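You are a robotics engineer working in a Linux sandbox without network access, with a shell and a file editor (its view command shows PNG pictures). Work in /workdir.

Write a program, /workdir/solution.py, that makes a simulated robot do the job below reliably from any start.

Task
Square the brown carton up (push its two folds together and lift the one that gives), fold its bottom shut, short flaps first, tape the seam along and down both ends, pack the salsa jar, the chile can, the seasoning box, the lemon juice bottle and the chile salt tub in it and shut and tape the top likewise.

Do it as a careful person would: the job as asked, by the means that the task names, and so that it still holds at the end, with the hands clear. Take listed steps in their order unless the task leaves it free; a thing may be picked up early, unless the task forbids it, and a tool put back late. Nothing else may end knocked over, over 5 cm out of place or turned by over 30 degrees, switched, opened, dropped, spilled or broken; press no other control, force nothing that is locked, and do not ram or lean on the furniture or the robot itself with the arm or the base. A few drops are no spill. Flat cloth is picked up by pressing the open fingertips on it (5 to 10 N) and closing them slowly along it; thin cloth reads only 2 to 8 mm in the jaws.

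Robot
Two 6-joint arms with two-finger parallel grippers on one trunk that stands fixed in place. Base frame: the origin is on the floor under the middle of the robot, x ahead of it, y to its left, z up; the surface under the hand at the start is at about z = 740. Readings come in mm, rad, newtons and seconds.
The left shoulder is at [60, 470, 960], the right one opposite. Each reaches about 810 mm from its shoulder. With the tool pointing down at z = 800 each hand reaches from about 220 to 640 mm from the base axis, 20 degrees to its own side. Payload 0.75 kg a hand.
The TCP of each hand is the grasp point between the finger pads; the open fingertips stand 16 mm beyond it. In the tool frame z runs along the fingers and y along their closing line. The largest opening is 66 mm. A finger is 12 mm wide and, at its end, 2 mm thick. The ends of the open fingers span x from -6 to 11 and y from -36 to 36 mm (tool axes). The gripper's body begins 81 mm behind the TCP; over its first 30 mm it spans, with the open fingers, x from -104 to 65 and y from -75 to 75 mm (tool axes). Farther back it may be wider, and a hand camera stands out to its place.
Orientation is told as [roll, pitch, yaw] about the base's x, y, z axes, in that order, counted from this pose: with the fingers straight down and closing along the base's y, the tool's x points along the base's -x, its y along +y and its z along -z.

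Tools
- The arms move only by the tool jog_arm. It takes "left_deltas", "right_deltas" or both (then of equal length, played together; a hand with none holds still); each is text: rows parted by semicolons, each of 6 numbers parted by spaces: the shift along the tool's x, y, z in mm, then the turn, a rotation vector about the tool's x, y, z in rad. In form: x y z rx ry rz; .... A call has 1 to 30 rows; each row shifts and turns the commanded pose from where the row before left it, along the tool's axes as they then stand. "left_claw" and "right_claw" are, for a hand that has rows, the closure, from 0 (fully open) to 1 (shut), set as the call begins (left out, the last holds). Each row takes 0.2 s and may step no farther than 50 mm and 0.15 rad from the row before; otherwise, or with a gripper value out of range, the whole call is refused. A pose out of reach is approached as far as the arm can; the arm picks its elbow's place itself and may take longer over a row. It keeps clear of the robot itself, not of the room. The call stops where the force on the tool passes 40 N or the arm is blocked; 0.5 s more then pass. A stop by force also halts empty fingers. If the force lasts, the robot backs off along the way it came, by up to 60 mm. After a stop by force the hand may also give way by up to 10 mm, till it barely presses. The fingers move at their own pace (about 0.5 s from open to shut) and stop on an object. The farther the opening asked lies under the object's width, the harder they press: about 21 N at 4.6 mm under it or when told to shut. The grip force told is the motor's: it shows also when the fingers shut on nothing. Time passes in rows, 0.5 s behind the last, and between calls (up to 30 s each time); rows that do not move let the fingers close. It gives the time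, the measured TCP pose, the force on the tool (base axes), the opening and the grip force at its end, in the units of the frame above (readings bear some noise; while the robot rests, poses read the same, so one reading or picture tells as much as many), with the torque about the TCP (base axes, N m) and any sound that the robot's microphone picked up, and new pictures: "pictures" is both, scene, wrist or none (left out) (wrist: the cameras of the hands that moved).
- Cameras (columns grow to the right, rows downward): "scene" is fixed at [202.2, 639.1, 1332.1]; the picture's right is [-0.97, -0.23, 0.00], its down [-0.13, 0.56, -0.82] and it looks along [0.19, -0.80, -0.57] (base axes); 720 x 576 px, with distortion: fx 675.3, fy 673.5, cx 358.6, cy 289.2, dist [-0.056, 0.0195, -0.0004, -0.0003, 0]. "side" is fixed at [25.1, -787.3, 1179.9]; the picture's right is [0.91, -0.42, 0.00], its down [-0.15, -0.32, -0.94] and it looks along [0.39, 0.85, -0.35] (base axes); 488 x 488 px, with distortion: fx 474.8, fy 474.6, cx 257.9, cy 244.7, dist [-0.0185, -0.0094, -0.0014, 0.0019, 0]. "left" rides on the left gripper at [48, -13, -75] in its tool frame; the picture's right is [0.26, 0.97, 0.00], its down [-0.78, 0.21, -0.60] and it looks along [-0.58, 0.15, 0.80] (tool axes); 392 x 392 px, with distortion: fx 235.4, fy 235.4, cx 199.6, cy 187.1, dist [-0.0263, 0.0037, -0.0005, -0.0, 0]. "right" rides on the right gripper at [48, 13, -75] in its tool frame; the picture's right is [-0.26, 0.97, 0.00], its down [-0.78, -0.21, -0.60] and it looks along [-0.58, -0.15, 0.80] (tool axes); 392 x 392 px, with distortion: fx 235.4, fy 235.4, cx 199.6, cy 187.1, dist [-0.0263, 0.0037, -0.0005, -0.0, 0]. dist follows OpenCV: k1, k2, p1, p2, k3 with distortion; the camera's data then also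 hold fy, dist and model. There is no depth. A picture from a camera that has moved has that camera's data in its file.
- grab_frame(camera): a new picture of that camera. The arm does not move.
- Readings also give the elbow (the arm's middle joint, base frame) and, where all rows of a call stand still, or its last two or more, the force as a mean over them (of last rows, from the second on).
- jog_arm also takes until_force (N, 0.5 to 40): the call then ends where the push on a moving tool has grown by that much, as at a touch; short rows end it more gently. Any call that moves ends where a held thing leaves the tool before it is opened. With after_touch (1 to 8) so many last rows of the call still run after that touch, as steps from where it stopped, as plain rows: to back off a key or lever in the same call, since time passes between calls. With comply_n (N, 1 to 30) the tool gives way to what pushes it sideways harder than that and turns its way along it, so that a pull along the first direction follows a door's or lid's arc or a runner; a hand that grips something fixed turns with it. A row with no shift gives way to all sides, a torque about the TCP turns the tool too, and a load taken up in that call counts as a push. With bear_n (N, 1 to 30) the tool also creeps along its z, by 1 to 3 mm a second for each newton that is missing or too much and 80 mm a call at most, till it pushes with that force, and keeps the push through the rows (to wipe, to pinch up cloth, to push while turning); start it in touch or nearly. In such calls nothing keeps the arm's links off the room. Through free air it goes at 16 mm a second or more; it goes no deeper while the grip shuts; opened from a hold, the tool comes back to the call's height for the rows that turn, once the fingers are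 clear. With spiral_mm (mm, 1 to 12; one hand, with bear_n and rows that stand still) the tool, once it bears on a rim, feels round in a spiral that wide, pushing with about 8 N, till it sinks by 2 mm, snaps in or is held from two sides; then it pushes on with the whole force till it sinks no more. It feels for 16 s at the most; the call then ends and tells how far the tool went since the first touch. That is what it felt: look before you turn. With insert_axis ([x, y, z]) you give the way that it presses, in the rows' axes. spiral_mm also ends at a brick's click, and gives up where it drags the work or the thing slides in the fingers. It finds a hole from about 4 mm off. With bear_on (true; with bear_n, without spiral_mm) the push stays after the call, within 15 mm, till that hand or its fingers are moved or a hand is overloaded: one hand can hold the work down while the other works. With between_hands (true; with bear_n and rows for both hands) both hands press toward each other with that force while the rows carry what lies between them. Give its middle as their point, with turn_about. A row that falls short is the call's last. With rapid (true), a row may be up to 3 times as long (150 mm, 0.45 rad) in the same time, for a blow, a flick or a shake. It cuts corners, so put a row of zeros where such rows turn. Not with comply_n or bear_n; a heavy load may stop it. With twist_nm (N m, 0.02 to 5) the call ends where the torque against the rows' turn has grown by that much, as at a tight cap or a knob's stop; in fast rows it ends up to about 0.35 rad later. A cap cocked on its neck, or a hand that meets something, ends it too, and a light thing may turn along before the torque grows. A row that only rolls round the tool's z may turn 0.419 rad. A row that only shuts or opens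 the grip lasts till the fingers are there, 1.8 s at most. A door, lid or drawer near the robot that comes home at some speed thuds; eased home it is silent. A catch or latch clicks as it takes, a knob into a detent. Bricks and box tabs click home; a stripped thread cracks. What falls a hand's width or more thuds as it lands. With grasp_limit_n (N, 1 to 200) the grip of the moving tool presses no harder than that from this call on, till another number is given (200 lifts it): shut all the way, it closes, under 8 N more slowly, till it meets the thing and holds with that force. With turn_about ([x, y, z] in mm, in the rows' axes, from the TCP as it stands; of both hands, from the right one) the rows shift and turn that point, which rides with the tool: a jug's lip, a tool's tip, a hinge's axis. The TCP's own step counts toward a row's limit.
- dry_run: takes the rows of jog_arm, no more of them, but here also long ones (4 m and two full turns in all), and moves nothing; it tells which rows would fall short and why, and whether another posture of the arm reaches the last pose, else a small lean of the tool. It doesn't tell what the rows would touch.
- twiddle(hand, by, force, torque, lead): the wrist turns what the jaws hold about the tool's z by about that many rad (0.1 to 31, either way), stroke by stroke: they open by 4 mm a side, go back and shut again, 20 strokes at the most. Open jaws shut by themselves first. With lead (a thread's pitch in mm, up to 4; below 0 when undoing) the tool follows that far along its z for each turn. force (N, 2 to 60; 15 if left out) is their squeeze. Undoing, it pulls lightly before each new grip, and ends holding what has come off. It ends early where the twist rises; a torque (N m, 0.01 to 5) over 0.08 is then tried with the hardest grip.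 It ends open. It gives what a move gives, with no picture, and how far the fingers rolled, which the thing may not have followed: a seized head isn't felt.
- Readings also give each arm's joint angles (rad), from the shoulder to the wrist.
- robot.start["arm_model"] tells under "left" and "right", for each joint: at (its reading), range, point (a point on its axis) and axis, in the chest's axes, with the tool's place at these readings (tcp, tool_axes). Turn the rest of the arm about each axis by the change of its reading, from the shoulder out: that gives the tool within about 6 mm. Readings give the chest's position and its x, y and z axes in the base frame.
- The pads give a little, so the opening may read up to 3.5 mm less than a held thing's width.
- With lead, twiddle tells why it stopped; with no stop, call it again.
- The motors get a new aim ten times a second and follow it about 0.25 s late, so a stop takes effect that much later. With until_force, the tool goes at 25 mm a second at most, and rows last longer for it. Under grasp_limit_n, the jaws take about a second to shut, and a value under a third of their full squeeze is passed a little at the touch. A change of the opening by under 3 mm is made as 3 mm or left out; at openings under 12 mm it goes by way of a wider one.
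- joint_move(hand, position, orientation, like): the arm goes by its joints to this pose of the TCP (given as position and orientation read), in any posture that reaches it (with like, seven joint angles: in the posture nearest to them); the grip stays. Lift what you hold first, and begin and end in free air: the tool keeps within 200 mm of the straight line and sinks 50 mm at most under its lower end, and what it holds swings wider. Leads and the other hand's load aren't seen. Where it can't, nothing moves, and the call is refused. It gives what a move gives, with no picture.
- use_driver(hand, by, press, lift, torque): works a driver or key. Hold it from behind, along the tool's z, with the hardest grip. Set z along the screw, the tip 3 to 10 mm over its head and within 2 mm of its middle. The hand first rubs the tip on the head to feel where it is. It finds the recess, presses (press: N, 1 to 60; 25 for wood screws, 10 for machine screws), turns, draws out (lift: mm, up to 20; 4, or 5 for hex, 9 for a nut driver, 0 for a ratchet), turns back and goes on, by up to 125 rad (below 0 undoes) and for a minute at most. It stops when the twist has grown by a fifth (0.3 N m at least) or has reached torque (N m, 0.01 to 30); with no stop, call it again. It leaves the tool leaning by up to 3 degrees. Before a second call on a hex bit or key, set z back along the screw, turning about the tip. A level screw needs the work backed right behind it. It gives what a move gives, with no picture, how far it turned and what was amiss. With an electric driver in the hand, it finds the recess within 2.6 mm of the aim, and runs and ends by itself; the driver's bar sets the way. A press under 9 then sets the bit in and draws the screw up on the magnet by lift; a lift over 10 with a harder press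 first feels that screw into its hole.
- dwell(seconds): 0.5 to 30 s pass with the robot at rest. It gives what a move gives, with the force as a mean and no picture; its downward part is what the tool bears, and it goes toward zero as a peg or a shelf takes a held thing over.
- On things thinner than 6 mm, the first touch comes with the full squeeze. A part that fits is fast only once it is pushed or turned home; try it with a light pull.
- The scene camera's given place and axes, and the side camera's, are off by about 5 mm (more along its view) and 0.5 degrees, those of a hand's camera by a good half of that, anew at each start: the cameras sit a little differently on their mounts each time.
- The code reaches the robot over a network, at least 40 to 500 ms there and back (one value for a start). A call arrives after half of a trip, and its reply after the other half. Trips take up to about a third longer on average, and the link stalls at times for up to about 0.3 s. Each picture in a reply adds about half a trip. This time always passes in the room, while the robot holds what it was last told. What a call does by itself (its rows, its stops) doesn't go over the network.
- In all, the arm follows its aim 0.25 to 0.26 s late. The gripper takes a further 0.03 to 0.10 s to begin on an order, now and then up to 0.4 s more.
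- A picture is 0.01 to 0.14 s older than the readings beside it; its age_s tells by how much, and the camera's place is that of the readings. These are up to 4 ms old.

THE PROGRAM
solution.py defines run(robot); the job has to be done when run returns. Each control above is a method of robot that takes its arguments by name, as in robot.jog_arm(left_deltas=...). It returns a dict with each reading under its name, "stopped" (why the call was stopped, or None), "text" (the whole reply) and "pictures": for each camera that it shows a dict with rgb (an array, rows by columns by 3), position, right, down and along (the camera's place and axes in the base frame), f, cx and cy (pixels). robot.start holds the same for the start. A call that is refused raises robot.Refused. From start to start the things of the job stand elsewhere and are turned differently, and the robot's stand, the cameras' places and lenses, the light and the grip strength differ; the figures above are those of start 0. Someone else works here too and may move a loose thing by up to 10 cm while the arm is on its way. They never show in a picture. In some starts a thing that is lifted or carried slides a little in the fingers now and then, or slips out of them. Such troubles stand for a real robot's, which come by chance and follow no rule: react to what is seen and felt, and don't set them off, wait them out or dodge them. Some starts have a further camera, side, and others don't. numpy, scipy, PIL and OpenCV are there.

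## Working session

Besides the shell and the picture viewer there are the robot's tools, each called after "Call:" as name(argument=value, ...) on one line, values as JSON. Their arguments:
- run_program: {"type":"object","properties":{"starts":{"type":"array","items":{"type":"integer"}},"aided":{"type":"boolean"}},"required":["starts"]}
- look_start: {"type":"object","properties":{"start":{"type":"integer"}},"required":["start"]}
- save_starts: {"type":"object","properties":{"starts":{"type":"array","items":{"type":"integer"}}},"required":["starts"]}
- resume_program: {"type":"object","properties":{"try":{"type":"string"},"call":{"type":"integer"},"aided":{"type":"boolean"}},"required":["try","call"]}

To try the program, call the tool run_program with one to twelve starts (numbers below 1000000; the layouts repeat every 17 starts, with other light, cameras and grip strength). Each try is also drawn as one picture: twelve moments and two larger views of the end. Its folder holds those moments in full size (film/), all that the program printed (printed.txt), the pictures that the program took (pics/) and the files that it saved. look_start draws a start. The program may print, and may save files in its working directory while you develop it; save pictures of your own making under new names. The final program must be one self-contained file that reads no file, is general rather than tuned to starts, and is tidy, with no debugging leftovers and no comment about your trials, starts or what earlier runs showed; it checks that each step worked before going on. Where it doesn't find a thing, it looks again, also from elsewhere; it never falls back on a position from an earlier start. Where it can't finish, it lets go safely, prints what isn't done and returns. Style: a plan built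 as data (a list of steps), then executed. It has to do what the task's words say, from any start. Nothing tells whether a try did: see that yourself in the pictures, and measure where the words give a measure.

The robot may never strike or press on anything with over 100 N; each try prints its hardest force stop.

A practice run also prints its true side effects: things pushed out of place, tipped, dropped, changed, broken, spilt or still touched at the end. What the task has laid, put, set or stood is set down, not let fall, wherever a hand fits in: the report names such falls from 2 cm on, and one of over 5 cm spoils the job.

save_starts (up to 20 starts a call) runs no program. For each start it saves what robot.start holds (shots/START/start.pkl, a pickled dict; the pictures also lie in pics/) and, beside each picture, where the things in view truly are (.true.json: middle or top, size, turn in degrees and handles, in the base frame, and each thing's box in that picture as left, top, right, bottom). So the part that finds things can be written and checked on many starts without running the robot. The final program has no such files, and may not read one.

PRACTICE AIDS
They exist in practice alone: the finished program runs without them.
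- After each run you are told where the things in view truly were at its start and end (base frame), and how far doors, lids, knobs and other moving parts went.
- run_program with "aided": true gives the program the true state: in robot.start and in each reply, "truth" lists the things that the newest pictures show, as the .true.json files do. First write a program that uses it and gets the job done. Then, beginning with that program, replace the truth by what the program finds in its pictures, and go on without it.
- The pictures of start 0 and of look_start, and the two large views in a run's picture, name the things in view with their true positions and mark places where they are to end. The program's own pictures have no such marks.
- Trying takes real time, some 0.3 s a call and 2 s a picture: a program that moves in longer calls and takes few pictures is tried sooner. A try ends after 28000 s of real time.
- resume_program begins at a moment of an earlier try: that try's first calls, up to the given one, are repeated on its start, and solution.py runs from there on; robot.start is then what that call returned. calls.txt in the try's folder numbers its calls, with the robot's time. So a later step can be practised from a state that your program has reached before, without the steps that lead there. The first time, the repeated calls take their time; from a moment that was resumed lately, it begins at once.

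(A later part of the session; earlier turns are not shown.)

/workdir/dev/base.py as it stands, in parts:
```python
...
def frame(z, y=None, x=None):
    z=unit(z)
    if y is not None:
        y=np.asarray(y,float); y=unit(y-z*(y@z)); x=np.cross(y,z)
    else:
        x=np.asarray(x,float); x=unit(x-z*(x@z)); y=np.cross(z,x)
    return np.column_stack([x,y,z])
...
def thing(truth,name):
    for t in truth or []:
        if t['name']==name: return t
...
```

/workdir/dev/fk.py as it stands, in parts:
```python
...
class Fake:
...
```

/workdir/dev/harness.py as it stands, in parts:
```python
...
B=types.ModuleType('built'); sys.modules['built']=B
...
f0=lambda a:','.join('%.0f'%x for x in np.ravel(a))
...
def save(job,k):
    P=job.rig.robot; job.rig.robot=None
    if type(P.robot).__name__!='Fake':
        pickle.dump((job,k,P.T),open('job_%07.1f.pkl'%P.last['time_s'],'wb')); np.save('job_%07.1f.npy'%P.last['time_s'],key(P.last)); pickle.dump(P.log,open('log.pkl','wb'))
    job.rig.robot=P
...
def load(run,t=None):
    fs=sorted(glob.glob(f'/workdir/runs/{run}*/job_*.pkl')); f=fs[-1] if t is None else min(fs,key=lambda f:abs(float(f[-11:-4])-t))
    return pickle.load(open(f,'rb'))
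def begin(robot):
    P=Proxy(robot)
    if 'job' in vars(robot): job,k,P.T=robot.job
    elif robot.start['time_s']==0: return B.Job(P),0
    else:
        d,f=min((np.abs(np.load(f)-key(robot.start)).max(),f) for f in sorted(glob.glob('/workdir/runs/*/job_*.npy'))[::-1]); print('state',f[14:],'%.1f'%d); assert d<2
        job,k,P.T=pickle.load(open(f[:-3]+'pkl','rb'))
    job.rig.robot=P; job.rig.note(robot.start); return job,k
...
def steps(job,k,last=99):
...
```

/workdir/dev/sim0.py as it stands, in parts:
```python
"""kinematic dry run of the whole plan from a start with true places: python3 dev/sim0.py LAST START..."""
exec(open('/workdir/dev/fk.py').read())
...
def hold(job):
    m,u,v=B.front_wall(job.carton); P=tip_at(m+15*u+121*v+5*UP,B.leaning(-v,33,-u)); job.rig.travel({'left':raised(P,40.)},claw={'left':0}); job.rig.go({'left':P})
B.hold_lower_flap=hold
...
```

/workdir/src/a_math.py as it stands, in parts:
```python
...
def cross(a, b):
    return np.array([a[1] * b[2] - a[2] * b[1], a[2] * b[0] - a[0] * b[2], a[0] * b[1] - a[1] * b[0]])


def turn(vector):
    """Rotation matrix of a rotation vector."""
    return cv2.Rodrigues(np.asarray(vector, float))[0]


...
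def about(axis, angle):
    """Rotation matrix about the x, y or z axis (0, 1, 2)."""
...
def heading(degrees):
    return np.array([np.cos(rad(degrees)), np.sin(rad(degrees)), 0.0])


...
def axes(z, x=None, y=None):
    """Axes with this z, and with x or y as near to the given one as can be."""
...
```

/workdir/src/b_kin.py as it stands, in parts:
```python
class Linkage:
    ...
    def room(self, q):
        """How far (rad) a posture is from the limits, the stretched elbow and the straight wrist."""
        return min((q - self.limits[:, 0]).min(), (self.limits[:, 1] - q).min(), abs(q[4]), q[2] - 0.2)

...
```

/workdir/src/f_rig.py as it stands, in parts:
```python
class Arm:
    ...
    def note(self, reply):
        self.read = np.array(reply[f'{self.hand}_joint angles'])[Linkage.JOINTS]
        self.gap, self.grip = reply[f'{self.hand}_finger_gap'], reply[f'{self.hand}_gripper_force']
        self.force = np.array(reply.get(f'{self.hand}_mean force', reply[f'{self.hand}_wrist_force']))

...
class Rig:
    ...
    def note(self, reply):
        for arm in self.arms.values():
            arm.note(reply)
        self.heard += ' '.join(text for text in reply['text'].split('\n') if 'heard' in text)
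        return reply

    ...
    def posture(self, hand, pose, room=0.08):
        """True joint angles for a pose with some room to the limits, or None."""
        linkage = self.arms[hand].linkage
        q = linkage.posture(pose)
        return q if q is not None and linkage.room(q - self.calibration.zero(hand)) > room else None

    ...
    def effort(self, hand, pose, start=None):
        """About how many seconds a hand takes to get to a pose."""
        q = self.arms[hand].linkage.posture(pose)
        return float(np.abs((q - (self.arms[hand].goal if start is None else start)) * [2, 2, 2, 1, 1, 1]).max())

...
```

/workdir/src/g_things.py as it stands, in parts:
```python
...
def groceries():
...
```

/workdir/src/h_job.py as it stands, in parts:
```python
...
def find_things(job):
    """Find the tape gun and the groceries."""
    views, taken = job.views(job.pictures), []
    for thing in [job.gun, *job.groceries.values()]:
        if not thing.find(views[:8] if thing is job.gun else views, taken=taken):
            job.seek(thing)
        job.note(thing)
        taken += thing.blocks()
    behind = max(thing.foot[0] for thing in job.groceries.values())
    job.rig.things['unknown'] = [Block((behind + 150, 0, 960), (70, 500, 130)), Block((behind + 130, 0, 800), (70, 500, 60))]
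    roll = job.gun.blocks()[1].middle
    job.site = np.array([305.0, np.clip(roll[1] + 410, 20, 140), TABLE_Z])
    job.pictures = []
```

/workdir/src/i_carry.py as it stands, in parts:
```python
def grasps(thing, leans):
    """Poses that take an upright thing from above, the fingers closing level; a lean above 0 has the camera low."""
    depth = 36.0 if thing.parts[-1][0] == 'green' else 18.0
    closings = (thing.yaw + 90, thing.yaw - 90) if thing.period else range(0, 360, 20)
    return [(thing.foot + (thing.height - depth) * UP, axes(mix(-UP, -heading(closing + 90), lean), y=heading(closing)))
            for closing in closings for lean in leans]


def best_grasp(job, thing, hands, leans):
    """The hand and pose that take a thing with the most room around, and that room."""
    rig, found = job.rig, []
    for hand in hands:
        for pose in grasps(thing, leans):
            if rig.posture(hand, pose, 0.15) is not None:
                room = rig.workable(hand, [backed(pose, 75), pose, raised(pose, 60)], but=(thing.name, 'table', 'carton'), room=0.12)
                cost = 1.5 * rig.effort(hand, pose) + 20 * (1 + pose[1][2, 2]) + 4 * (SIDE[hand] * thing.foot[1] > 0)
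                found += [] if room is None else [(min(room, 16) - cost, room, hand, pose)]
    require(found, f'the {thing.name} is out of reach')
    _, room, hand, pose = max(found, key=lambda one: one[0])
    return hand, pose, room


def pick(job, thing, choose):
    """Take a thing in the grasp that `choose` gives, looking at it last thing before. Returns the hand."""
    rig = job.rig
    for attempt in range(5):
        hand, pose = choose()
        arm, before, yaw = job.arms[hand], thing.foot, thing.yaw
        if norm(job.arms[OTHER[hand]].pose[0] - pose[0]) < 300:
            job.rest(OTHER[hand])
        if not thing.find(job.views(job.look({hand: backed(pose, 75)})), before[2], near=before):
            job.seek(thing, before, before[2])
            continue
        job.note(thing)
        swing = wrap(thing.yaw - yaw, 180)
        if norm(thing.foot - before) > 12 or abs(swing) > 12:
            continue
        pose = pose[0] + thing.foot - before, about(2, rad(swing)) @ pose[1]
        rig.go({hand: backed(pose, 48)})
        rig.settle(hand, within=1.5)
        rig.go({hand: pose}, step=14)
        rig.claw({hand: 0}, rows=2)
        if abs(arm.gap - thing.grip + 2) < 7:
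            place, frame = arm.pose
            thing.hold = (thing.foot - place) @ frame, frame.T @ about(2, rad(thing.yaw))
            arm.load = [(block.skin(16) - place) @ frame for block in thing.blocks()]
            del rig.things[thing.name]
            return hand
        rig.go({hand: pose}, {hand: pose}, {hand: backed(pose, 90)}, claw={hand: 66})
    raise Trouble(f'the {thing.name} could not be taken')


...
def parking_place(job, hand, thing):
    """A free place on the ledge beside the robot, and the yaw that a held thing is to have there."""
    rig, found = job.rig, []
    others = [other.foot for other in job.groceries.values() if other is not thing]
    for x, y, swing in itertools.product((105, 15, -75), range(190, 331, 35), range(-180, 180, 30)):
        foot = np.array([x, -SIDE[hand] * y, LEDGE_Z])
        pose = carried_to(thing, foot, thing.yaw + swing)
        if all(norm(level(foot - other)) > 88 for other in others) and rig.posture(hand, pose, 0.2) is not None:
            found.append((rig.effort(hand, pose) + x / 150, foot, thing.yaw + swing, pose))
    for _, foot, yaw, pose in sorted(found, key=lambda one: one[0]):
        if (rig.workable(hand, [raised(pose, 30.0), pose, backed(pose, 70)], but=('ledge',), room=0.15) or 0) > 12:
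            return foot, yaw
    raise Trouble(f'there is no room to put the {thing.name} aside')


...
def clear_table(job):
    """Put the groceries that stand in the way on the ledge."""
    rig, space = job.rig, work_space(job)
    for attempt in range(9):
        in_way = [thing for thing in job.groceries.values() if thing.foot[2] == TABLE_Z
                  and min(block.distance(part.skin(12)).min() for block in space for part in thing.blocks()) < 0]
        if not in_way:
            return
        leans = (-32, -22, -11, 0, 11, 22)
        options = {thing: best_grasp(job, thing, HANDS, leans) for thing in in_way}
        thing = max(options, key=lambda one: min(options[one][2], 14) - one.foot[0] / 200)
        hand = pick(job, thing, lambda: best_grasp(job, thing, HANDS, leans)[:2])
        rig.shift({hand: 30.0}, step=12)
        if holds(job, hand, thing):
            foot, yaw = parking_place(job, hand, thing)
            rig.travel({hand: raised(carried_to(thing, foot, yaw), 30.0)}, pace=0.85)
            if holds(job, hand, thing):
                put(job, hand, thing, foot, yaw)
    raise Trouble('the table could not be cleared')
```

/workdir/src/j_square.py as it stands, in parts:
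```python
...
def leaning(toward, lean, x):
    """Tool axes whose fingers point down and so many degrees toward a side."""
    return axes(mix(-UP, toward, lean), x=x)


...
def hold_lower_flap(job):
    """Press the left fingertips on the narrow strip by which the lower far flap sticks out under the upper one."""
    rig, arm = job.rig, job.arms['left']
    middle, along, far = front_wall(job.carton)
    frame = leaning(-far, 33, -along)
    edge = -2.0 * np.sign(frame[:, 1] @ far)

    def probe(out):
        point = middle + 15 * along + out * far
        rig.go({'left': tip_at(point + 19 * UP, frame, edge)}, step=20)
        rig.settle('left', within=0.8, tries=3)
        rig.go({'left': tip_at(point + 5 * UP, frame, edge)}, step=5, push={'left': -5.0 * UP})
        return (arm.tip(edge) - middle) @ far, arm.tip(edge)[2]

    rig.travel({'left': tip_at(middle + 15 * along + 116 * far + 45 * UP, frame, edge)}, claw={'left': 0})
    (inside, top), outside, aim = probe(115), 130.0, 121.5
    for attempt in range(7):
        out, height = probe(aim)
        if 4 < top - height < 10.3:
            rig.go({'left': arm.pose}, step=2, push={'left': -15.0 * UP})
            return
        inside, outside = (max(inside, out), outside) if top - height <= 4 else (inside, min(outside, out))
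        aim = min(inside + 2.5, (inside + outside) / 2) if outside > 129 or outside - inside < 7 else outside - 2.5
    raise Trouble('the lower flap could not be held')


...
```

View /workdir/start0/pics/000_side.png

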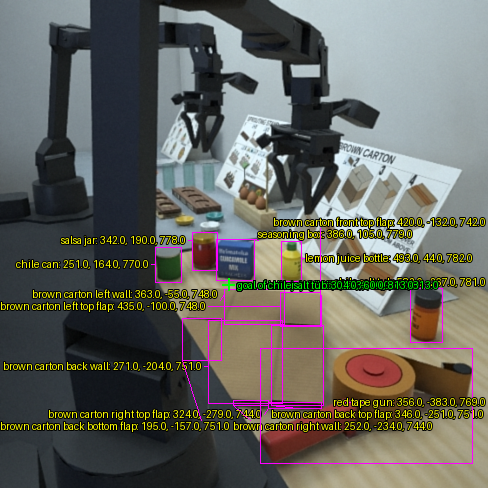

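View /workdir/start0/pics/000_scene.png

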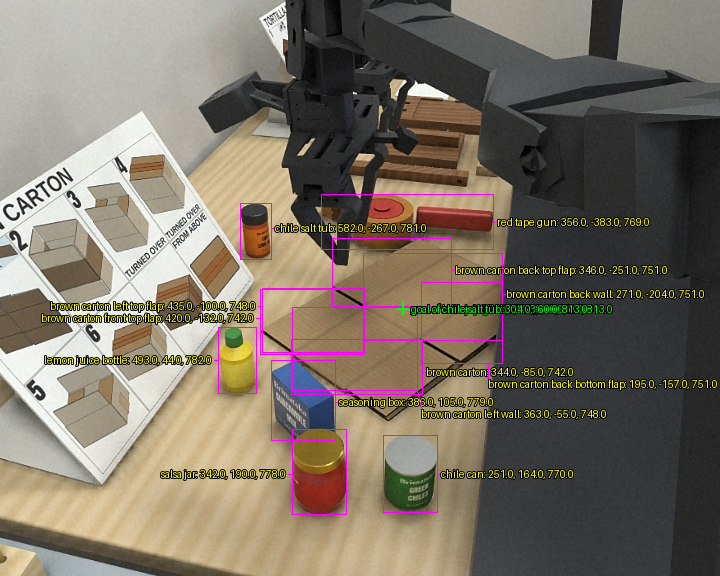

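```bash
cd /workdir; python3 - <<'E'
import re
def sub(f,a,b):
    s=open(f).read(); assert a in s,(f,a); open(f,'w').write(s.replace(a,b))
sub('src/h_job.py',"np.array([305.0, np.clip(roll[1] + 410, 20, 140), TABLE_Z])","np.array([302.0, np.clip(roll[1] + 410, 95, 140), TABLE_Z])")
sub('src/j_square.py',"frame = leaning(-far, 33, -along)\n","frame = turn(rad(-25) * far) @ leaning(-far, 29, -along)\n")
sub('dev/sim0.py',"B.leaning(-v,33,-u))","turn(rad(-25)*v)@B.leaning(-v,29,-u))")
sub('src/i_carry.py',"rig.effort(hand, pose) + x / 150","rig.effort(hand, pose) + abs(x - 105) / 200")
E
cat > /tmp/t3.py <<'E'
import json,glob
T={}
for f in glob.glob(f'shots/15/pics/*.true.json'): T.update({t['name']:t for t in json.load(open(f))['things']})
for n,t in T.items():
    if any(w in n for w in('salsa','chile','season','lemon')): print(n,t['centre'],t['yaw'])
E
python3 /tmp/t3.py; timeout 500 python3 dev/sim0.py 5 0 3 7 15 2>&1 | cut -c1-200 | tail -30
```

```text
salsa jar [410.0, 206.0, 778.0] -170.0
chile can [498.0, 251.0, 770.0] -94.0
seasoning box [531.0, 76.0, 779.0] -138.0
lemon juice bottle [528.0, -172.0, 782.0] -79.0
chile salt tub [565.0, -30.0, 781.0] -125.0
0 True 32s 0s 68s 15s 19s 23s cpu 3 ['105,295', '105,190', '15,190', '-75,190']
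3 True 32s 0s 34s 13s 20s 23s cpu 1 ['105,295', '105,190']
7 True 31s 0s 72s 12s 20s 23s cpu 3 ['105,295', '105,190', '15,190', '105,-190']
15 False 32s 0s cpu 0 []
FAILED 2 make room on the table
  File "/workdir/src/i_carry.py", line 114, in clear_table
    options = {thing: best_grasp(job, thing, HANDS, leans) for thing in in_way}
  File "/workdir/src/i_carry.py", line 18, in best_grasp
    require(found, f'the {thing.name} is out of reach')
  File "/workdir/src/a_math.py", line 117, in require
    raise Trouble(trouble)
built.Trouble: the seasoning box is out of reach
 t=32 
```

```bash
cd /workdir; sed -i 's/leans = (-32, -22, -11, 0, 11, 22)/leans = (-48, -40, -32, -22, -11, 0, 11, 22, 35, 48)/' src/i_carry.py; timeout 550 python3 dev/sim0.py 5 $(seq 0 16) 2>&1 | cut -c1-130 | tail -30
cat > solution.py <<'E'
import sys; sys.path.insert(0,'/workdir/dev')
from harness import *
def run(robot):
    job,k=begin(robot); steps(job,k,5)
E
```

```text
0 True 32s 0s 68s 15s 19s 23s cpu 4 ['105,295', '105,190', '15,190', '-75,190']
1 True 32s 0s 34s 14s 19s 23s cpu 3 ['105,190', '15,190']
2 True 31s 0s 56s 20s 19s 23s cpu 2 ['105,260', '15,190', '105,-190']
3 True 32s 0s 34s 13s 20s 23s cpu 2 ['105,295', '105,190']
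4 True 32s 0s 52s 14s 20s 23s cpu 3 ['105,295', '105,190', '15,190']
5 True 32s 0s 34s 14s 19s 23s cpu 3 ['105,260', '15,190']
6 True 32s 0s 72s 13s 19s 22s cpu 5 ['105,295', '105,190', '-75,190', '15,190']
7 True 31s 0s 73s 13s 20s 23s cpu 4 ['105,295', '105,190', '15,190', '105,-190']
8 True 31s 0s 53s 17s 20s 23s cpu 3 ['105,190', '105,295', '15,190']
9 True 32s 0s 33s 12s 20s 23s cpu 2 ['105,295', '105,190']
10 True 32s 0s 71s 14s 19s 22s cpu 4 ['105,295', '105,190', '15,190', '15,330']
11 True 32s 0s 71s 14s 19s 22s cpu 4 ['15,-190', '105,260', '15,190', '105,-190']
12 True 31s 0s 52s 15s 20s 23s cpu 3 ['105,260', '15,190', '15,295']
13 True 31s 0s 75s 13s 22s 23s cpu 4 ['105,330', '105,225', '15,260', '-75,190']
14 True 31s 0s 55s 13s 20s 22s cpu 3 ['105,295', '105,190', '15,190']
15 False 32s 0s cpu 1 []
FAILED 2 make room on the table
  File "/workdir/src/i_carry.py", line 114, in clear_table
    options = {thing: best_grasp(job, thing, HANDS, leans) for thing in in_way}
  File "/workdir/src/i_carry.py", line 18, in best_grasp
    require(found, f'the {thing.name} is out of reach')
  File "/workdir/src/a_math.py", line 117, in require
    raise Trouble(trouble)
built.Trouble: the seasoning box is out of reach
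 t=32 
16 True 32s 0s 48s 13s 19s 23s cpu 4 ['105,295', '105,190', '15,190']
```

```bash
cd /workdir; cat > /tmp/t1.py <<'E'
exec(open('/workdir/dev/fk.py').read())
job,k=begin(Fake(15)); rig=job.rig; t=job.groceries['seasoning box']; t.foot=np.array([531,76,740.]); t.yaw=-138
for h in HANDS:
  L=rig.arms[h].linkage
  for pose in B.grasps(t,(-60,-48,-32,0,32,48,60)):
    q=L.posture(pose)
    if q is not None: print(h,pose[1][:,2].round(2),'%.2f'%L.room(q),f0(np.degrees(q)))
E
timeout 60 python3 /tmp/t1.py
```

```text
right [ 0.6  0.6 -0.5] 0.14 51,61,59,-92,8,-84
right [ 0.6  0.5 -0.7] 0.12 51,63,48,-18,22,-157
right [ 0.6  0.5 -0.7] 0.12 51,63,48,-18,22,23
right [ 0.6  0.6 -0.5] 0.14 51,61,59,-92,8,96
```

```bash
cd /workdir; python3 - <<'E'
def sub(f,a,b):
    s=open(f).read(); assert a in s,(f,a); open(f,'w').write(s.replace(a,b))
sub('src/i_carry.py','''def grasps(thing, leans):
    """Poses that take an upright thing from above, the fingers closing level; a lean above 0 has the camera low."""''','''def grasps(thing, leans, tilt=0):
    """Poses that take an upright thing from above. A lean above 0 has the camera low; a tilt has one finger low."""''')
sub('src/i_carry.py',"axes(mix(-UP, -heading(closing + 90), lean), y=heading(closing)))\n","\n             axes(mix(-UP, -heading(closing + 90), lean), y=heading(closing)) @ about(0, rad(tilt)))\n")
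sub('src/i_carry.py',"UP, \n","UP,\n")
sub('src/i_carry.py','''    for hand in hands:
        for pose in grasps(thing, leans):
''','''    for tilts in ((0,), (-9, 9), (-15, 15)):
        for hand, pose in itertools.product([] if found else hands, [pose for tilt in tilts for pose in grasps(thing, leans, tilt)]):
''')
sub('src/i_carry.py','''            thing.hold = (thing.foot - place) @ frame, frame.T @ about(2, rad(thing.yaw))
''','''            frame = axes(cross(frame[:, 0], cross(UP, frame[:, 0]) * np.sign(frame[:, 1] @ cross(UP, frame[:, 0]))), x=frame[:, 0])
            thing.hold = (thing.foot - place) @ frame, frame.T @ about(2, rad(thing.yaw))
''')
E
timeout 550 python3 dev/sim0.py 5 15 7 2>&1 | cut -c1-130 | tail -30
```

```text
15 True 32s 0s 36s 13s 20s 23s cpu 2 ['105,225', '15,190']
7 True 31s 0s 73s 13s 20s 23s cpu 4 ['105,295', '105,190', '15,190', '105,-190']
```

Call:
run_program(starts=[7,0], aided=true)

```text
start 7: the program ran to its end; ended at 219 s after 121 calls; force stops 1, the hardest at 40 N; side effects: kit carton right is still touched; kit carton back is still touched; kit carton left is still touched; kit salsa is still touched; kit chiles is still touched; kit mix is still touched; picture: runs/075_start7/film.png
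truly, at the start (base frame, mm): brown carton middle [315.0, 75.0, 742.0], turned -90.0 degrees; salsa jar middle [417.0, 287.0, 778.0], turned 28.0 degrees; brown carton inside top [268.0, 75.0, 813.0], turned -90.0 degrees; chile can middle [499.0, 32.0, 770.0], turned 83.0 degrees; seasoning box middle [526.0, 219.0, 779.0], turned 67.0 degrees; lemon juice bottle middle [474.0, -83.0, 782.0], turned -48.0 degrees; chile salt tub middle [490.0, -160.0, 781.0], turned -90.0 degrees; brown carton back wall middle [315.0, -65.0, 751.0], turned to 178.0 degrees (shut 90.0, open 0.0); brown carton back top flap middle [404.0, -65.0, 751.0], turned to 0.0 degrees (shut 90.0, open 0.0); brown carton back bottom flap middle [226.0, -65.0, 751.0], turned to 0.0 degrees (shut 90.0, open 0.0); red tape gun middle [356.0, -283.0, 769.0], turned 5.0 degrees; brown carton front top flap middle [404.0, 75.0, 742.0], turned to 0.0 degrees (shut 90.0, open 0.0); brown carton left wall middle [315.0, 110.0, 748.0], turned to 2.0 degrees (shut 90.0, open 0.0); brown carton left top flap middle [400.0, 110.0, 748.0], turned to 0.0 degrees (shut 90.0, open 0.0); brown carton front bottom flap middle [226.0, 75.0, 742.0], turned to 0.0 degrees (shut 90.0, open 0.0); brown carton left bottom flap middle [230.0, 110.0, 748.0], turned to 0.0 degrees (shut 90.0, open 0.0)
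truly, at the end (base frame, mm): brown carton middle [329.0, 161.0, 791.0], turned -83.0 degrees; salsa jar middle [110.0, 298.0, 871.0], turned -92.0 degrees; brown carton inside top [278.0, 188.0, 854.0], turned -83.0 degrees; chile can middle [26.0, -190.0, 863.0], turned 22.0 degrees; seasoning box middle [111.0, 191.0, 872.0], turned 97.0 degrees; lemon juice bottle middle [114.0, -189.0, 875.0], turned 102.0 degrees; chile salt tub middle [490.0, -160.0, 781.0], turned -90.0 degrees; brown carton back wall middle [337.0, 92.0, 914.0], turned to 148.5 degrees (shut 90.0, open 0.0); brown carton left wall middle [321.0, 220.0, 804.0], turned to 31.5 degrees (shut 90.0, open 0.0); brown carton right top flap middle [429.0, 43.0, 900.0], turned to -0.0 degrees (shut 90.0, open 0.0); brown carton back top flap middle [426.0, 103.0, 914.0], turned to 0.0 degrees (shut 90.0, open 0.0); brown carton right bottom flap middle [261.0, 22.0, 900.0], turned to -0.0 degrees (shut 90.0, open 0.0); brown carton back bottom flap middle [249.0, 81.0, 914.0], turned to 0.0 degrees (shut 90.0, open 0.0); brown carton left top flap middle [406.0, 231.0, 804.0], turned to 0.4 degrees (shut 90.0, open 0.0); brown carton left bottom flap middle [237.0, 210.0, 804.0], turned to 0.0 degrees (shut 90.0, open 0.0); brown carton front top flap middle [417.0, 172.0, 790.0], turned to -0.1 degrees (shut 90.0, open 0.0)
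truly, parts that move: brown carton back wall turns from 90 (shut) to 0 (open) degrees: 178 at the start, 137.8 to 178 on the way, 148.5 at the end; brown carton back top flap turns from 90 (shut) to 0 (open) degrees: 0 at the start, 0 to 0 on the way, 0 at the end; brown carton back bottom flap turns from 90 (shut) to 0 (open) degrees: 0 at the start, 0 to 0 on the way, 0 at the end; brown carton front top flap turns from 90 (shut) to 0 (open) degrees: 0 at the start, -0.1 to 0 on the way, -0.1 at the end; brown carton left wall turns from 90 (shut) to 0 (open) degrees: 2 at the start, 2 to 42.2 on the way, 31.5 at the end; brown carton left top flap turns from 90 (shut) to 0 (open) degrees: 0 at the start, 0 to 0.6 on the way, 0.4 at the end; brown carton front bottom flap turns from 90 (shut) to 0 (open) degrees: 0 at the start, 0 to 0.1 on the way, 0.1 at the end; brown carton left bottom flap turns from 90 (shut) to 0 (open) degrees: 0 at the start, 0 to 0 on the way, 0 at the end
== 0 find the carton (49s, cpu 6) t=48.6 t=49 C 315,75,742 y-90 t0 a=2
   belief C 307,71,742 y-90 up [0. 0. 1.] a=2 
== 1 find the tape gun and the groceries (0s, cpu 4) t=48.6 t=49 C 315,75,742 y-90 t0 a=2
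   belief C 307,71,742 y-90 up [0. 0. 1.] a=2 
== 2 make room on the table (107s, cpu 4) t=155.2 t=155 C 315,75,742 y-90 t0 a=2
   belief C 307,71,742 y-90 up [0. 0. 1.] a=2 
== 3 slide the flat carton into place (15s, cpu 0) t=170.6 t=171 C 314,130,742 y-86 t0 a=2
   belief C 306,127,742 y-86 up [0. 0. 1.] a=2 
== 4 lift the right fold (34s, cpu 0) t=204.9 t=205 C 317,134,742 y-86 t0 a=15
   belief C 310,129,742 y-87 up [0. 0. 1.] a=15 
  STOP 219.3 stopped in row 25 (right hand): the force on the tool passed its limit at 40 N (the readings are from after the stop); the commanded pose is now the m
FAILED 5 square the carton up
  File "/workdir/src/f_rig.py", line 170, in go
    return self.play(paths, **options)
           ~~~~~~~~~^^^^^^^^^^^^^^^^^^
  File "/workdir/src/f_rig.py", line 137, in play
    require('until_force' in options, f'the arm was stopped: {stopped}')
    ~~~~~~~^^^^^^^^^^^^^^^^^^^^^^^^^^^^^^^^^^^^^^^^^^^^^^^^^^^^^^^^^^^^^
  File "/workdir/src/a_math.py", line 117, in require
    raise Trouble(trouble)
built.Trouble: the arm was stopped: stopped in row 25 (right hand): the force on the tool passed its limit at 40 N (the readings are from after the stop); the commanded pose is now the measured one

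 t=219 C 317,134,742 y-86 t0 a=15
   belief C 310,129,742 y-87 up [0. 0. 1.] a=15

start 0: the program ran to its end; ended at 210 s after 151 calls; force stops 0; side effects: kit salsa is still touched; kit chiles is still touched; kit mix is still touched; kit juice is still touched; picture: runs/075_start0/film.png
truly, at the start (base frame, mm): brown carton middle [344.0, -85.0, 742.0], turned -122.0 degrees; salsa jar middle [342.0, 190.0, 778.0], turned 100.0 degrees; brown carton inside top [304.0, -60.0, 813.0], turned -122.0 degrees; chile can middle [251.0, 164.0, 770.0], turned -148.0 degrees; seasoning box middle [386.0, 105.0, 779.0], turned 142.0 degrees; lemon juice bottle middle [493.0, 44.0, 782.0], turned 34.0 degrees; chile salt tub middle [582.0, -267.0, 781.0], turned -111.0 degrees; brown carton back top flap middle [346.0, -251.0, 751.0], turned to 0.0 degrees (shut 90.0, open 0.0); brown carton back wall middle [271.0, -204.0, 751.0], turned to 178.0 degrees (shut 90.0, open 0.0); brown carton right top flap middle [324.0, -279.0, 744.0], turned to -0.0 degrees (shut 90.0, open 0.0); brown carton front top flap middle [420.0, -132.0, 742.0], turned to 0.0 degrees (shut 90.0, open 0.0); brown carton right wall middle [252.0, -234.0, 744.0], turned to 2.0 degrees (shut 90.0, open 0.0); red tape gun middle [356.0, -383.0, 769.0], turned 5.0 degrees; brown carton left top flap middle [435.0, -100.0, 748.0], turned to 0.0 degrees (shut 90.0, open 0.0); brown carton left wall middle [363.0, -55.0, 748.0], turned to 2.0 degrees (shut 90.0, open 0.0); brown carton back bottom flap middle [195.0, -157.0, 751.0], turned to 0.0 degrees (shut 90.0, open 0.0)
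truly, at the end (base frame, mm): brown carton middle [308.0, 100.0, 742.0], turned -89.0 degrees; salsa jar middle [105.0, 300.0, 871.0], turned 10.0 degrees; brown carton inside top [261.0, 99.0, 814.0], turned -89.0 degrees; chile can middle [104.0, 197.0, 863.0], turned -178.0 degrees; seasoning box middle [14.0, 197.0, 872.0], turned 51.0 degrees; lemon juice bottle middle [-76.0, 199.0, 875.0], turned -146.0 degrees; chile salt tub middle [582.0, -267.0, 781.0], turned -111.0 degrees; brown carton front top flap middle [396.0, 102.0, 742.0], turned to -0.0 degrees (shut 90.0, open 0.0); brown carton left top flap middle [392.0, 137.0, 748.0], turned to 0.4 degrees (shut 90.0, open 0.0); brown carton right wall middle [312.0, -75.0, 744.0], turned to 2.0 degrees (shut 90.0, open 0.0); brown carton right top flap middle [397.0, -73.0, 744.0], turned to -0.0 degrees (shut 90.0, open 0.0); brown carton back wall middle [311.0, -40.0, 751.0], turned to 178.0 degrees (shut 90.0, open 0.0); brown carton back top flap middle [400.0, -38.0, 751.0], turned to 0.0 degrees (shut 90.0, open 0.0); brown carton left wall middle [307.0, 135.0, 748.0], turned to 2.0 degrees (shut 90.0, open 0.0); brown carton back bottom flap middle [222.0, -42.0, 751.0], turned to 0.0 degrees (shut 90.0, open 0.0); carton leaflet middle [662.0, 23.0, 873.0], turned -93.0 degrees
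truly, parts that move: brown carton back top flap turns from 90 (shut) to 0 (open) degrees: 0 at the start, 0 to 0 on the way, 0 at the end; brown carton back wall turns from 90 (shut) to 0 (open) degrees: 178 at the start, 178 to 178 on the way, 178 at the end; brown carton right top flap turns from 90 (shut) to 0 (open) degrees: -0 at the start, -0 to -0 on the way, -0 at the end; brown carton front top flap turns from 90 (shut) to 0 (open) degrees: 0 at the start, 0 to 0 on the way, -0 at the end; brown carton right wall turns from 90 (shut) to 0 (open) degrees: 2 at the start, 2 to 2 on the way, 2 at the end; brown carton left top flap turns from 90 (shut) to 0 (open) degrees: 0 at the start, 0 to 0.4 on the way, 0.4 at the end; brown carton left wall turns from 90 (shut) to 0 (open) degrees: 2 at the start, 2 to 2 on the way, 2 at the end; brown carton back bottom flap turns from 90 (shut) to 0 (open) degrees: 0 at the start, 0 to 0 on the way, 0 at the end
== 0 find the carton (42s, cpu 6) t=42.4 t=42 C 344,-85,742 y-122 t0 a=2
   belief C 345,-88,742 y-122 up [0. 0. 1.] a=2 
== 1 find the tape gun and the groceries (0s, cpu 4) t=42.4 t=42 C 344,-85,742 y-122 t0 a=2
   belief C 345,-88,742 y-122 up [0. 0. 1.] a=2 
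== 2 make room on the table (90s, cpu 4) t=132.1 t=132 C 344,-85,742 y-122 t0 a=2
   belief C 345,-88,742 y-122 up [0. 0. 1.] a=2 
== 3 slide the flat carton into place (36s, cpu 1) t=167.6 t=168 C 310,100,742 y-89 t0 a=2
   belief C 312,97,742 y-89 up [0. 0. 1.] a=2 
FAILED 4 lift the right fold
  File "/workdir/dev/harness.py", line 61, in steps
    try: fn(job,*a)
         ~~^^^^^^^^
  File "/workdir/src/j_square.py", line 81, in start_fold
    hold_lower_flap(job)
    ~~~~~~~~~~~~~~~^^^^^
  File "/workdir/src/j_square.py", line 65, in hold_lower_flap
    raise Trouble('the lower flap could not be held')
built.Trouble: the lower flap could not be held

 t=210 C 310,100,742 y-89 t0 a=2
   belief C 312,97,742 y-89 up [0. 0. 1.] a=2
```

View /workdir/runs/075_start7/film.png

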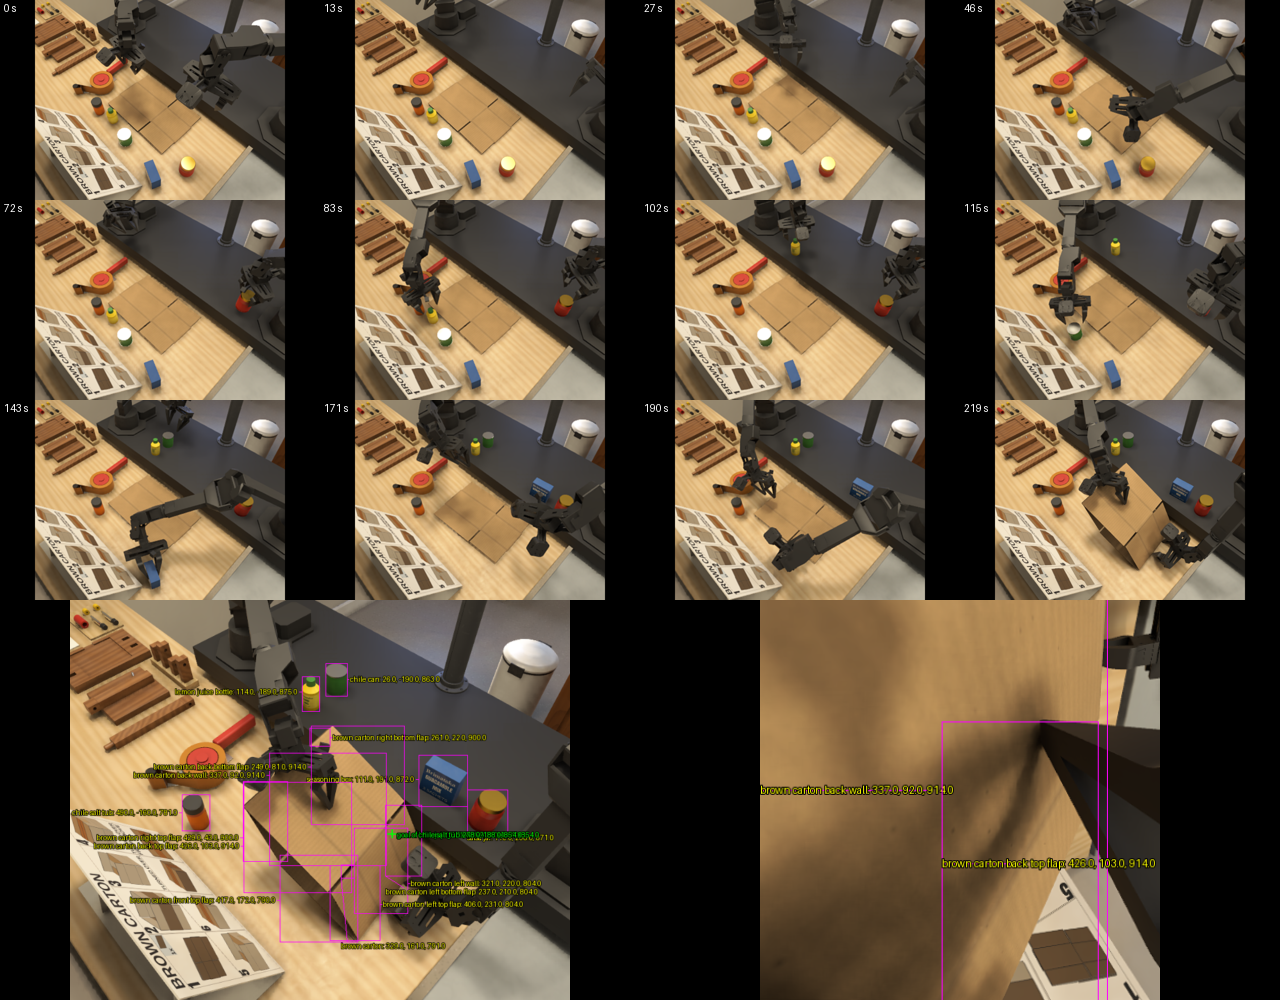

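```bash
cd /workdir; cat > dev/tips.py <<'E'
"""python3 dev/tips.py RUN_start T0 T1 hands : fingertips after each move"""
import sys; sys.path.insert(0,'/workdir/dev')
from harness import *
job,k,T=load(sys.argv[1]); L=pickle.load(open(glob.glob(f'/workdir/runs/{sys.argv[1]}*/log.pkl')[0],'rb'))
for i,(n,kw,r) in enumerate(L):
    if 'time_s' in r and 'left_position' in r and float(sys.argv[2])<=r['time_s']<=float(sys.argv[3]):
        o=f"{i+1} {r['time_s']:.1f} n{max(kw.get(h+'_deltas','').count(';')+1 for h in HANDS)}"
        for h in HANDS:
            if h[0] in sys.argv[4]:
                a=job.arms[h]; a.note(r); o+=f" |{h[0]} {a.tip().round(1)} F{f0(a.force)} g{a.gap:.0f}"
        print(o)
E
timeout 60 python3 dev/tips.py 075_start0 167 211 l; timeout 60 python3 dev/tips.py 075_start7 170 220 lr
```

```text
111 167.6 n6 |l [310.1 179.3 975.8] F0,-1,-7 g66
114 170.1 n5 |l [310.1 179.2 976.8] F1,-2,-6 g66
115 173.2 n12 |l [433.1  88.2 780.1] F-17,12,3 g0
116 174.3 n2 |l [427.9  81.5 757.4] F-14,11,5 g0
117 175.2 n1 |l [426.4  82.5 753.3] F16,-10,-3 g0
118 176.1 n1 |l [429.6  85.2 755.7] F-5,2,-4 g0
119 177.0 n1 |l [430.3  82.8 758.5] F-1,-0,-5 g0
120 178.4 n3 |l [430.7  81.8 746.7] F-14,10,9 g0
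121 179.3 n1 |l [433.2  85.  754.5] F0,-0,-6 g0
122 180.2 n1 |l [436.7  84.3 758.7] F12,-8,-6 g0
123 181.1 n1 |l [436.2  83.  758.8] F15,-9,-5 g0
124 182.0 n1 |l [435.7  82.9 758.8] F11,-7,-5 g0
125 183.3 n3 |l [437.1  82.3 745.1] F-10,7,4 g0
126 184.2 n1 |l [438.3  83.2 755.2] F1,-1,-6 g0
127 185.2 n1 |l [438.4  84.1 757.4] F21,-14,-8 g0
128 186.1 n1 |l [441.3  81.9 763.1] F-14,8,1 g0
129 187.0 n1 |l [439.4  82.6 760.1] F7,-5,2 g0
130 188.3 n3 |l [439.1  83.9 742.8] F-18,12,8 g0
131 189.2 n1 |l [441.4  84.8 753. ] F7,-5,-8 g0
132 190.2 n1 |l [442.3  85.7 757.7] F22,-14,-8 g0
133 191.1 n1 |l [440.   82.5 758.4] F0,-1,-6 g0
134 192.2 n1 |l [443.8  82.3 761.6] F-10,6,2 g0
135 193.6 n3 |l [443.3  83.4 743.6] F-17,11,8 g0
136 194.7 n1 |l [443.7  83.6 755.3] F2,-1,-7 g0
137 195.5 n1 |l [443.3  83.7 758.3] F-2,2,-5 g0
138 196.9 n3 |l [443.   83.2 743.3] F-16,10,7 g0
139 197.8 n1 |l [441.9  83.5 756.3] F20,-14,-8 g0
140 198.7 n1 |l [443.5  83.9 757. ] F8,-6,-7 g0
141 199.6 n1 |l [446.6  83.6 760.5] F-1,1,-6 g0
142 200.5 n1 |l [444.5  81.3 761.4] F2,-1,2 g0
143 201.8 n3 |l [442.6  82.9 743. ] F-6,4,6 g0
144 202.7 n1 |l [441.6  83.2 753.6] F19,-12,-8 g0
145 203.7 n1 |l [445.   83.5 759.4] F7,-5,-8 g0
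146 204.7 n1 |l [443.4  83.4 758.1] F23,-14,-8 g0
147 205.9 n3 |l [443.7  83.4 745.5] F-8,5,4 g0
148 206.9 n1 |l [442.   84.1 757.4] F13,-8,-7 g0
149 207.9 n1 |l [445.6  82.  761.2] F1,0,-4 g0
150 208.8 n1 |l [443.4  83.4 758.1] F-3,1,1 g0
151 210.1 n3 |l [442.1  83.9 743.5] F-14,11,8 g0
94 170.6 n6 |l [304.4 216.5 969.4] F1,-1,-7 g66 |r [311.1 -41.8 989.5] F2,3,-4 g66
97 173.7 n5 |l [304.8 216.2 970.7] F1,-2,-5 g66 |r [359.4 -93.7 803.3] F1,2,5 g66
98 176.8 n11 |l [424.7 117.6 781.6] F-13,7,4 g0 |r [358.9 -94.2 802.7] F1,-0,4 g66
99 178.0 n2 |l [426.  118.4 764.1] F2,-0,4 g0 |r [358.6 -94.4 801.7] F0,0,4 g66
100 179.1 n1 |l [421.2 122.  756.4] F-10,5,4 g0 |r [358.6 -94.4 801.7] F-0,0,3 g66
101 180.1 n1 |l [423.2 122.4 756.2] F-11,6,3 g0 |r [358.1 -95.  801.2] F-0,-0,3 g66
102 181.3 n1 |l [426.1 120.1 758.2] F-6,4,0 g0 |r [358.1 -95.  801.2] F1,1,3 g66
103 182.7 n3 |l [426.3 119.9 755.4] F-12,11,23 g0 |r [358.1 -95.  801.2] F0,1,3 g66
104 183.9 n1 |l [428.1 120.3 759.2] F-7,4,-1 g0 |r [358.1 -95.  801.2] F0,0,3 g66
105 185.0 n1 |l [429.5 119.9 757.5] F-12,6,5 g0 |r [358.5 -94.9 801.2] F-1,-0,3 g66
106 186.2 n1 |l [430.6 120.7 757.1] F-6,2,2 g0 |r [358.5 -94.9 801.2] F-0,0,2 g66
107 187.3 n1 |l [430.9 121.6 757.3] F-6,3,2 g0 |r [357.7 -95.6 799.7] F-0,0,3 g66
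108 188.7 n3 |l [430.5 122.5 748.1] F-14,10,17 g0 |r [357.6 -95.4 799.8] F0,0,2 g66
109 190.2 n3 |l [429.9 121.5 748.9] F-5,3,14 g0 |r [357.6 -95.4 799.8] F-1,0,2 g66
110 191.7 n3 |l [430.6 122.2 748.9] F-5,2,15 g0 |r [357.  -98.1 760. ] F-1,-0,4 g66
111 193.9 n7 |l [431.8 124.2 748.1] F-5,3,15 g0 |r [362.6 -82.  752.6] F-10,-17,9 g66
112 198.4 n18 |l [432.8 126.  748.2] F-3,4,15 g0 |r [360.5 -40.4 832.5] F5,0,-6 g66
113 201.7 n12 |l [432.8 125.8 748.3] F-3,4,15 g0 |r [ 356.6 -110.9  788. ] F9,8,-7 g66
114 203.0 n2 |l [460.5 124.  794.4] F-13,6,2 g0 |r [ 359.9 -111.6  845.4] F0,1,-8 g66
115 204.9 n5 |l [388.  197.  979.9] F15,-7,-1 g66 |r [310.2 -96.6 979.4] F-0,2,-5 g66
118 209.3 n10 |l [303.6 248.7 793.1] F7,-3,-7 g66 |r [ 322.4 -100.   839.8] F1,1,4 g66
119 211.1 n5 |l [304.4 248.2 746.9] F-8,9,23 g66 |r [ 323.6 -101.7  785. ] F1,0,3 g66
120 213.2 n6 |l [304.5 248.1 746.9] F-9,10,23 g66 |r [324.6 -72.7 779.2] F-7,-8,3 g66
121 219.3 n25 |l [312. 255. 747.] F-3,2,5 g65 |r [343.4  66.5 896.8] F8,10,5 g66
```

```bash
cd /workdir; ls runs/075_start7/film | tail -5; cat dev/crop.py; grep -n "def \|arc" dev/prep.py | head -30; ls runs/052_start7; grep -v "^$" runs/052_start7/printed.txt | cut -c1-220 | head -30
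```

```text
07_115s.png
08_143s.png
09_171s.png
10_190s.png
11_219s.png
"""crop.py RUN x0 y0 x1 y1 cols name...  -> /tmp/m.png"""
import sys,glob
from PIL import Image,ImageDraw
d=glob.glob(f'/workdir/runs/{sys.argv[1]}_*')[0]; box=tuple(map(int,sys.argv[2:6])); c=int(sys.argv[6]); N=sys.argv[7:]
w=1200//c if c>1 else 800; h=int(w*(box[3]-box[1])/(box[2]-box[0]))
M=Image.new('RGB',(w*c,h*((len(N)+c-1)//c)))
for i,n in enumerate(N):
    m=Image.open(f'{d}/{n}.png').crop(box).resize((w,h),Image.LANCZOS); ImageDraw.Draw(m).text((3,3),n,fill=(0,255,255)); M.paste(m,(w*(i%c),h*(i//c)))
M.save('/tmp/m.png')
4:def park(b,h,name,spot,lean):
8:        def R(at):
19:def clear7(b):
28:def carton(b):
30:def side_R(u,v,s,psi,lean):
34:def roll_over(b,M,M2,u,v,psi0,dpsi,st,lift=50,lean=65,sq=12,claw=0.2,u2=None):
36:    def at(M,psi,d,u=u,v=v): return {h:tipat(M+s*u*(109+d),side_R(u,v,s,psi,lean),(6,0,16)) for h,s in S.items()}
42:    def go(t,**k): b.go({h:(p+off[h],R) for h,(p,R) in t.items()},**k)
51:def stand_up(b,h,M2,u2,st,gam=25,p0=22,roll=1):
54:    def R(phi,u):
65:def standing(b):
68:def brief(b,n,save=False,cam='scene'):
75:def gun_true(b,h='right'):
77:    z=-b.pose(h)[1][:,0]; e=unit(-d); z=unit(z-e*(z@e)); f=np.cross(z,e); a=np.arctan2(16.9,93.8)
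80:    def __init__(s,b,h='right'):
82:    def meas(s):
84:    def at(s,u,z,n,v=0): return tool_for(s.G,s.M+u*s.u+v*s.v+z*UP,gunR(n,s.u))
85:    def st(s,n,save=True,side=False):
89:        print(n,'roller',f([d@u,d@v,d[2]]),'n',int(np.degrees(np.arctan2(-Rg[2,1],-Rg[2,0]))),'M',f(M[:2]),c and (c['yaw'],c['tilt']),fl,'d',f(b.cmd[s.h][0]-b.pose(s.h)[0]),'F',f(b.force(s.h)),'g',b.r[s.h+'_finger_gap'],[x['name'] for x in t if 'tape' in x['name'] and 'gun' not in x['name']],b.r['time_s'])
91:    def fix(s,u,z,n,k=2):
95:    def go(s,u,z,n,v=0,**k):
calls.txt
film
film.png
hist.pkl
out.pkl
out.png
pics
printed.txt
replies.pkl
solution.py
s 135.0 203.8 [301. 146. 858.]
at90 100.8 209.9 [310.  64. 896.]
out 90.4 212.6 [312.  39. 898.]
out 80.3 215.3 [316.  13. 897.]
out 79.4 218.0 [319. -13. 899.]
out 79.4 220.8 [319. -38. 902.]
over 134.6 231.6 [311. 143. 859.]
at90 99.7 237.1 [313.  59. 896.]
out 89.5 239.8 [315.  33. 898.]
out 80.5 242.4 [318.   8. 896.]
out 80.4 245.1 [319. -16. 900.]
out 80.4 247.7 [321. -42. 903.]
over 135.0 258.4 [308. 138. 858.]
at90 98.5 294.9 [309.  51. 897.]
out 88.8 297.6 [310.  27. 898.]
out 81.8 300.2 [312.   1. 898.]
out 81.8 302.8 [313. -24. 901.]
out 81.8 305.5 [313. -48. 904.]
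```

```bash
cd /workdir; cat runs/043_start7/solution.py | tail -32 | cut -c1-240; cut -c1-200 runs/043_start7/printed.txt | head -24; python3 dev/crop.py 075_start7/../075 200 150 620 480 1 film/11_219s 2>/dev/null || python3 -c "
from PIL import Image
Image.open('runs/075_start7/film/11_219s.png').crop((220,130,620,450)).resize((800,640),Image.LANCZOS).save('/tmp/m.png')"
```

```text
import sys; sys.path.insert(0,'/workdir/dev')
from prep import *
def run(robot):
    b=Dev(robot)
    st=lambda n,s=False: status(b,n,s)
    st('s'); C,u,v=carton(b)
    oR=(0,-34,16)
    def RR(lean): return frame(-u*np.sin(rad(lean))-UP*np.cos(rad(lean)),x=-v)
    CR=C+105*u
    def tip(): p,R=b.pose('right'); d=p+R@oR-CR; print('   tip',np.array([d@u,d@v,d[2]]).round(1))
    def arc(a,r=120): return tipat(CR+4*UP+r*(u*np.cos(rad(a))+UP*np.sin(rad(a))),RR(25),oR)
    LF=C-105*u
    RL=frame(u*np.sin(rad(42))-UP*np.cos(rad(42)),x=-u)
    b.by('left',(0,0,90)); b.by('right',30*u)
    b.fly({'left':tipat(LF-18*u+100*UP,RL),'right':tipat(CR+165*u+40*UP,RR(25),oR)},{'left':0})
    b.go({'left':tipat(LF-18*u-4*UP,RL),'right':tipat(CR+160*u+10*UP,RR(25),oR)},step=15)
    CR=CR-12*u
    b.to('right',*tipat(CR+128*u+12*UP,RR(25),oR),step=5); st('c',True); tip()
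    for k,a in enumerate([20,32,45,60,75,90,105]):
        b.to('right',*arc(a),step=8); st(f'd{k}',True); tip()
    b.by('left',-60*u+30*UP,step=15); b.by('left',-60*u+160*UP); st('e',True)
    for k,(a,r) in enumerate([(120,112),(135,104),(150,96),(165,90),(182,88),(150,85),(120,82),(95,82)]):
        b.to('right',*arc(a,r),step=8); st(f'f{k}',True); tip()
    b.by('right',50*u+20*UP,step=10); st('g',True)
s [299, 139, 742] yaw-89.0 tilt0 a=11.1 t=166.8 | l p=[444. 123. 784.] d=[ 1.  2. -2.] F=[-16.  11.   3.] g=0.0 | r p=[337. -79. 807.] d=[-1. -4. -6.] F=[1. 1. 3.] g=65.7
c [298, 147, 742] yaw-89.0 tilt0 a=11.2 t=177.5 | l p=[296. 270. 754.] d=[ 1.  3. -6.] F=[-9.  8. 18.] g=64.8 | r p=[303. -60. 782.] d=[-1.  2. -1.] F=[-5. -8.  3.] g=65.8
   tip [129.6   0.7  12.9]
d0 [299, 152, 743] yaw-89.0 tilt1 a=16.5 t=180.1 | l p=[296. 270. 754.] d=[ 1.  3. -6.] F=[-9.  8. 20.] g=64.8 | r p=[304. -51. 800.] d=[-1.  8. 14.] F=[ 1. -1. -8.] g=65.9
   tip [121.4   0.8  32. ]
d1 [300, 152, 743] yaw-88.0 tilt1 a=25.7 t=182.6 | l p=[296. 270. 754.] d=[ 1.  3. -6.] F=[-9.  7. 19.] g=64.8 | r p=[307. -41. 822.] d=[-5. 10. 14.] F=[ 1. -4. -8.] g=65.9
   tip [112.2   4.   54. ]
d2 [302, 152, 744] yaw-87.0 tilt1 a=34.6 t=184.9 | l p=[296. 270. 754.] d=[ 1.  3. -6.] F=[-9.  7. 19.] g=64.8 | r p=[311. -28. 843.] d=[-9. 13. 15.] F=[ 2. -6. -6.] g=65.9
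   tip [98.8  8.6 74.9]
d3 [303, 151, 744] yaw-87.0 tilt1 a=52.7 t=187.3 | l p=[296. 270. 754.] d=[ 1.  3. -6.] F=[-9.  7. 19.] g=64.8 | r p=[310.   3. 876.] d=[-8.  7.  1.] F=[ -6. -13.   1.] g=65.9
   tip [ 67.2   8.3 107.3]
d4 [304, 150, 743] yaw-86.0 tilt1 a=68.4 t=189.7 | l p=[297. 270. 754.] d=[-1.  3. -6.] F=[-6.  5. 15.] g=65.5 | r p=[309.  33. 891.] d=[-8.  6. -2.] F=[ -6. -15.   1.] g=65.9
   tip [ 37.6   8.  122. ]
d5 [305, 149, 742] yaw-86.0 tilt0 a=85.1 t=192.2 | l p=[300. 271. 754.] d=[-3.  1. -6.] F=[-4.  5. 13.] g=65.7 | r p=[308.  65. 898.] d=[-8.  5. -5.] F=[ -6. -15.   3.] g=65.9
   tip [  4.6   8.4 128.6]
d6 [305, 148, 742] yaw-85.0 tilt0 a=102.1 t=194.7 | l p=[300. 271. 754.] d=[-3.  1. -6.] F=[-5.  5. 13.] g=65.5 | r p=[306.  99. 896.] d=[-6.  2. -7.] F=[ -7. -15.   2.] g=65.9
   tip [-29.2   6.2 126.5]
e [305, 148, 742] yaw-85.0 tilt0 a=102.4 t=199.1 | l p=[293. 388. 932.] d=[1. 4. 5.] F=[ 1. -1. -6.] g=65.7 | r p=[306. 100. 895.] d=[-6.  1. -7.] F=[ -5. -13.   3.] g=65.9
f0 [305, 149, 742] yaw-86.0 tilt0 a=117.1 t=201.5 | l p=[294. 389. 934.] d=[1. 4. 4.] F=[ 2. -0. -7.] g=65.7 | r p=[302. 128. 883.] d=[ -3.  -2. -13.] F=[ -6. -13.   5.] g=65.9
   tip [-58.6   3.4 113.6]
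f1 [307, 141, 742] yaw-86.0 tilt0 a=135.0 t=203.8 | l p=[294. 389. 934.] d=[1. 4. 4.] F=[ 4.  0. -6.] g=65.7 | r p=[301. 146. 858.] d=[ -2.  -2. -11.] F=[ -9. -20.   6.] g=65.7
   tip [-76.1   2.5  88.6]
f2 [313, 157, 742] yaw-86.0 tilt0 a=135.0 t=206.4 | l p=[294. 389. 934.] d=[0. 4. 4.] F=[ 3. -0. -5.] g=65.7 | r p=[307. 160. 858.] d=[ -8.  -7. -38.] F=[ -8. -21.  22.] g=65.7
   tip [-91.9   8.7  88.4]
```

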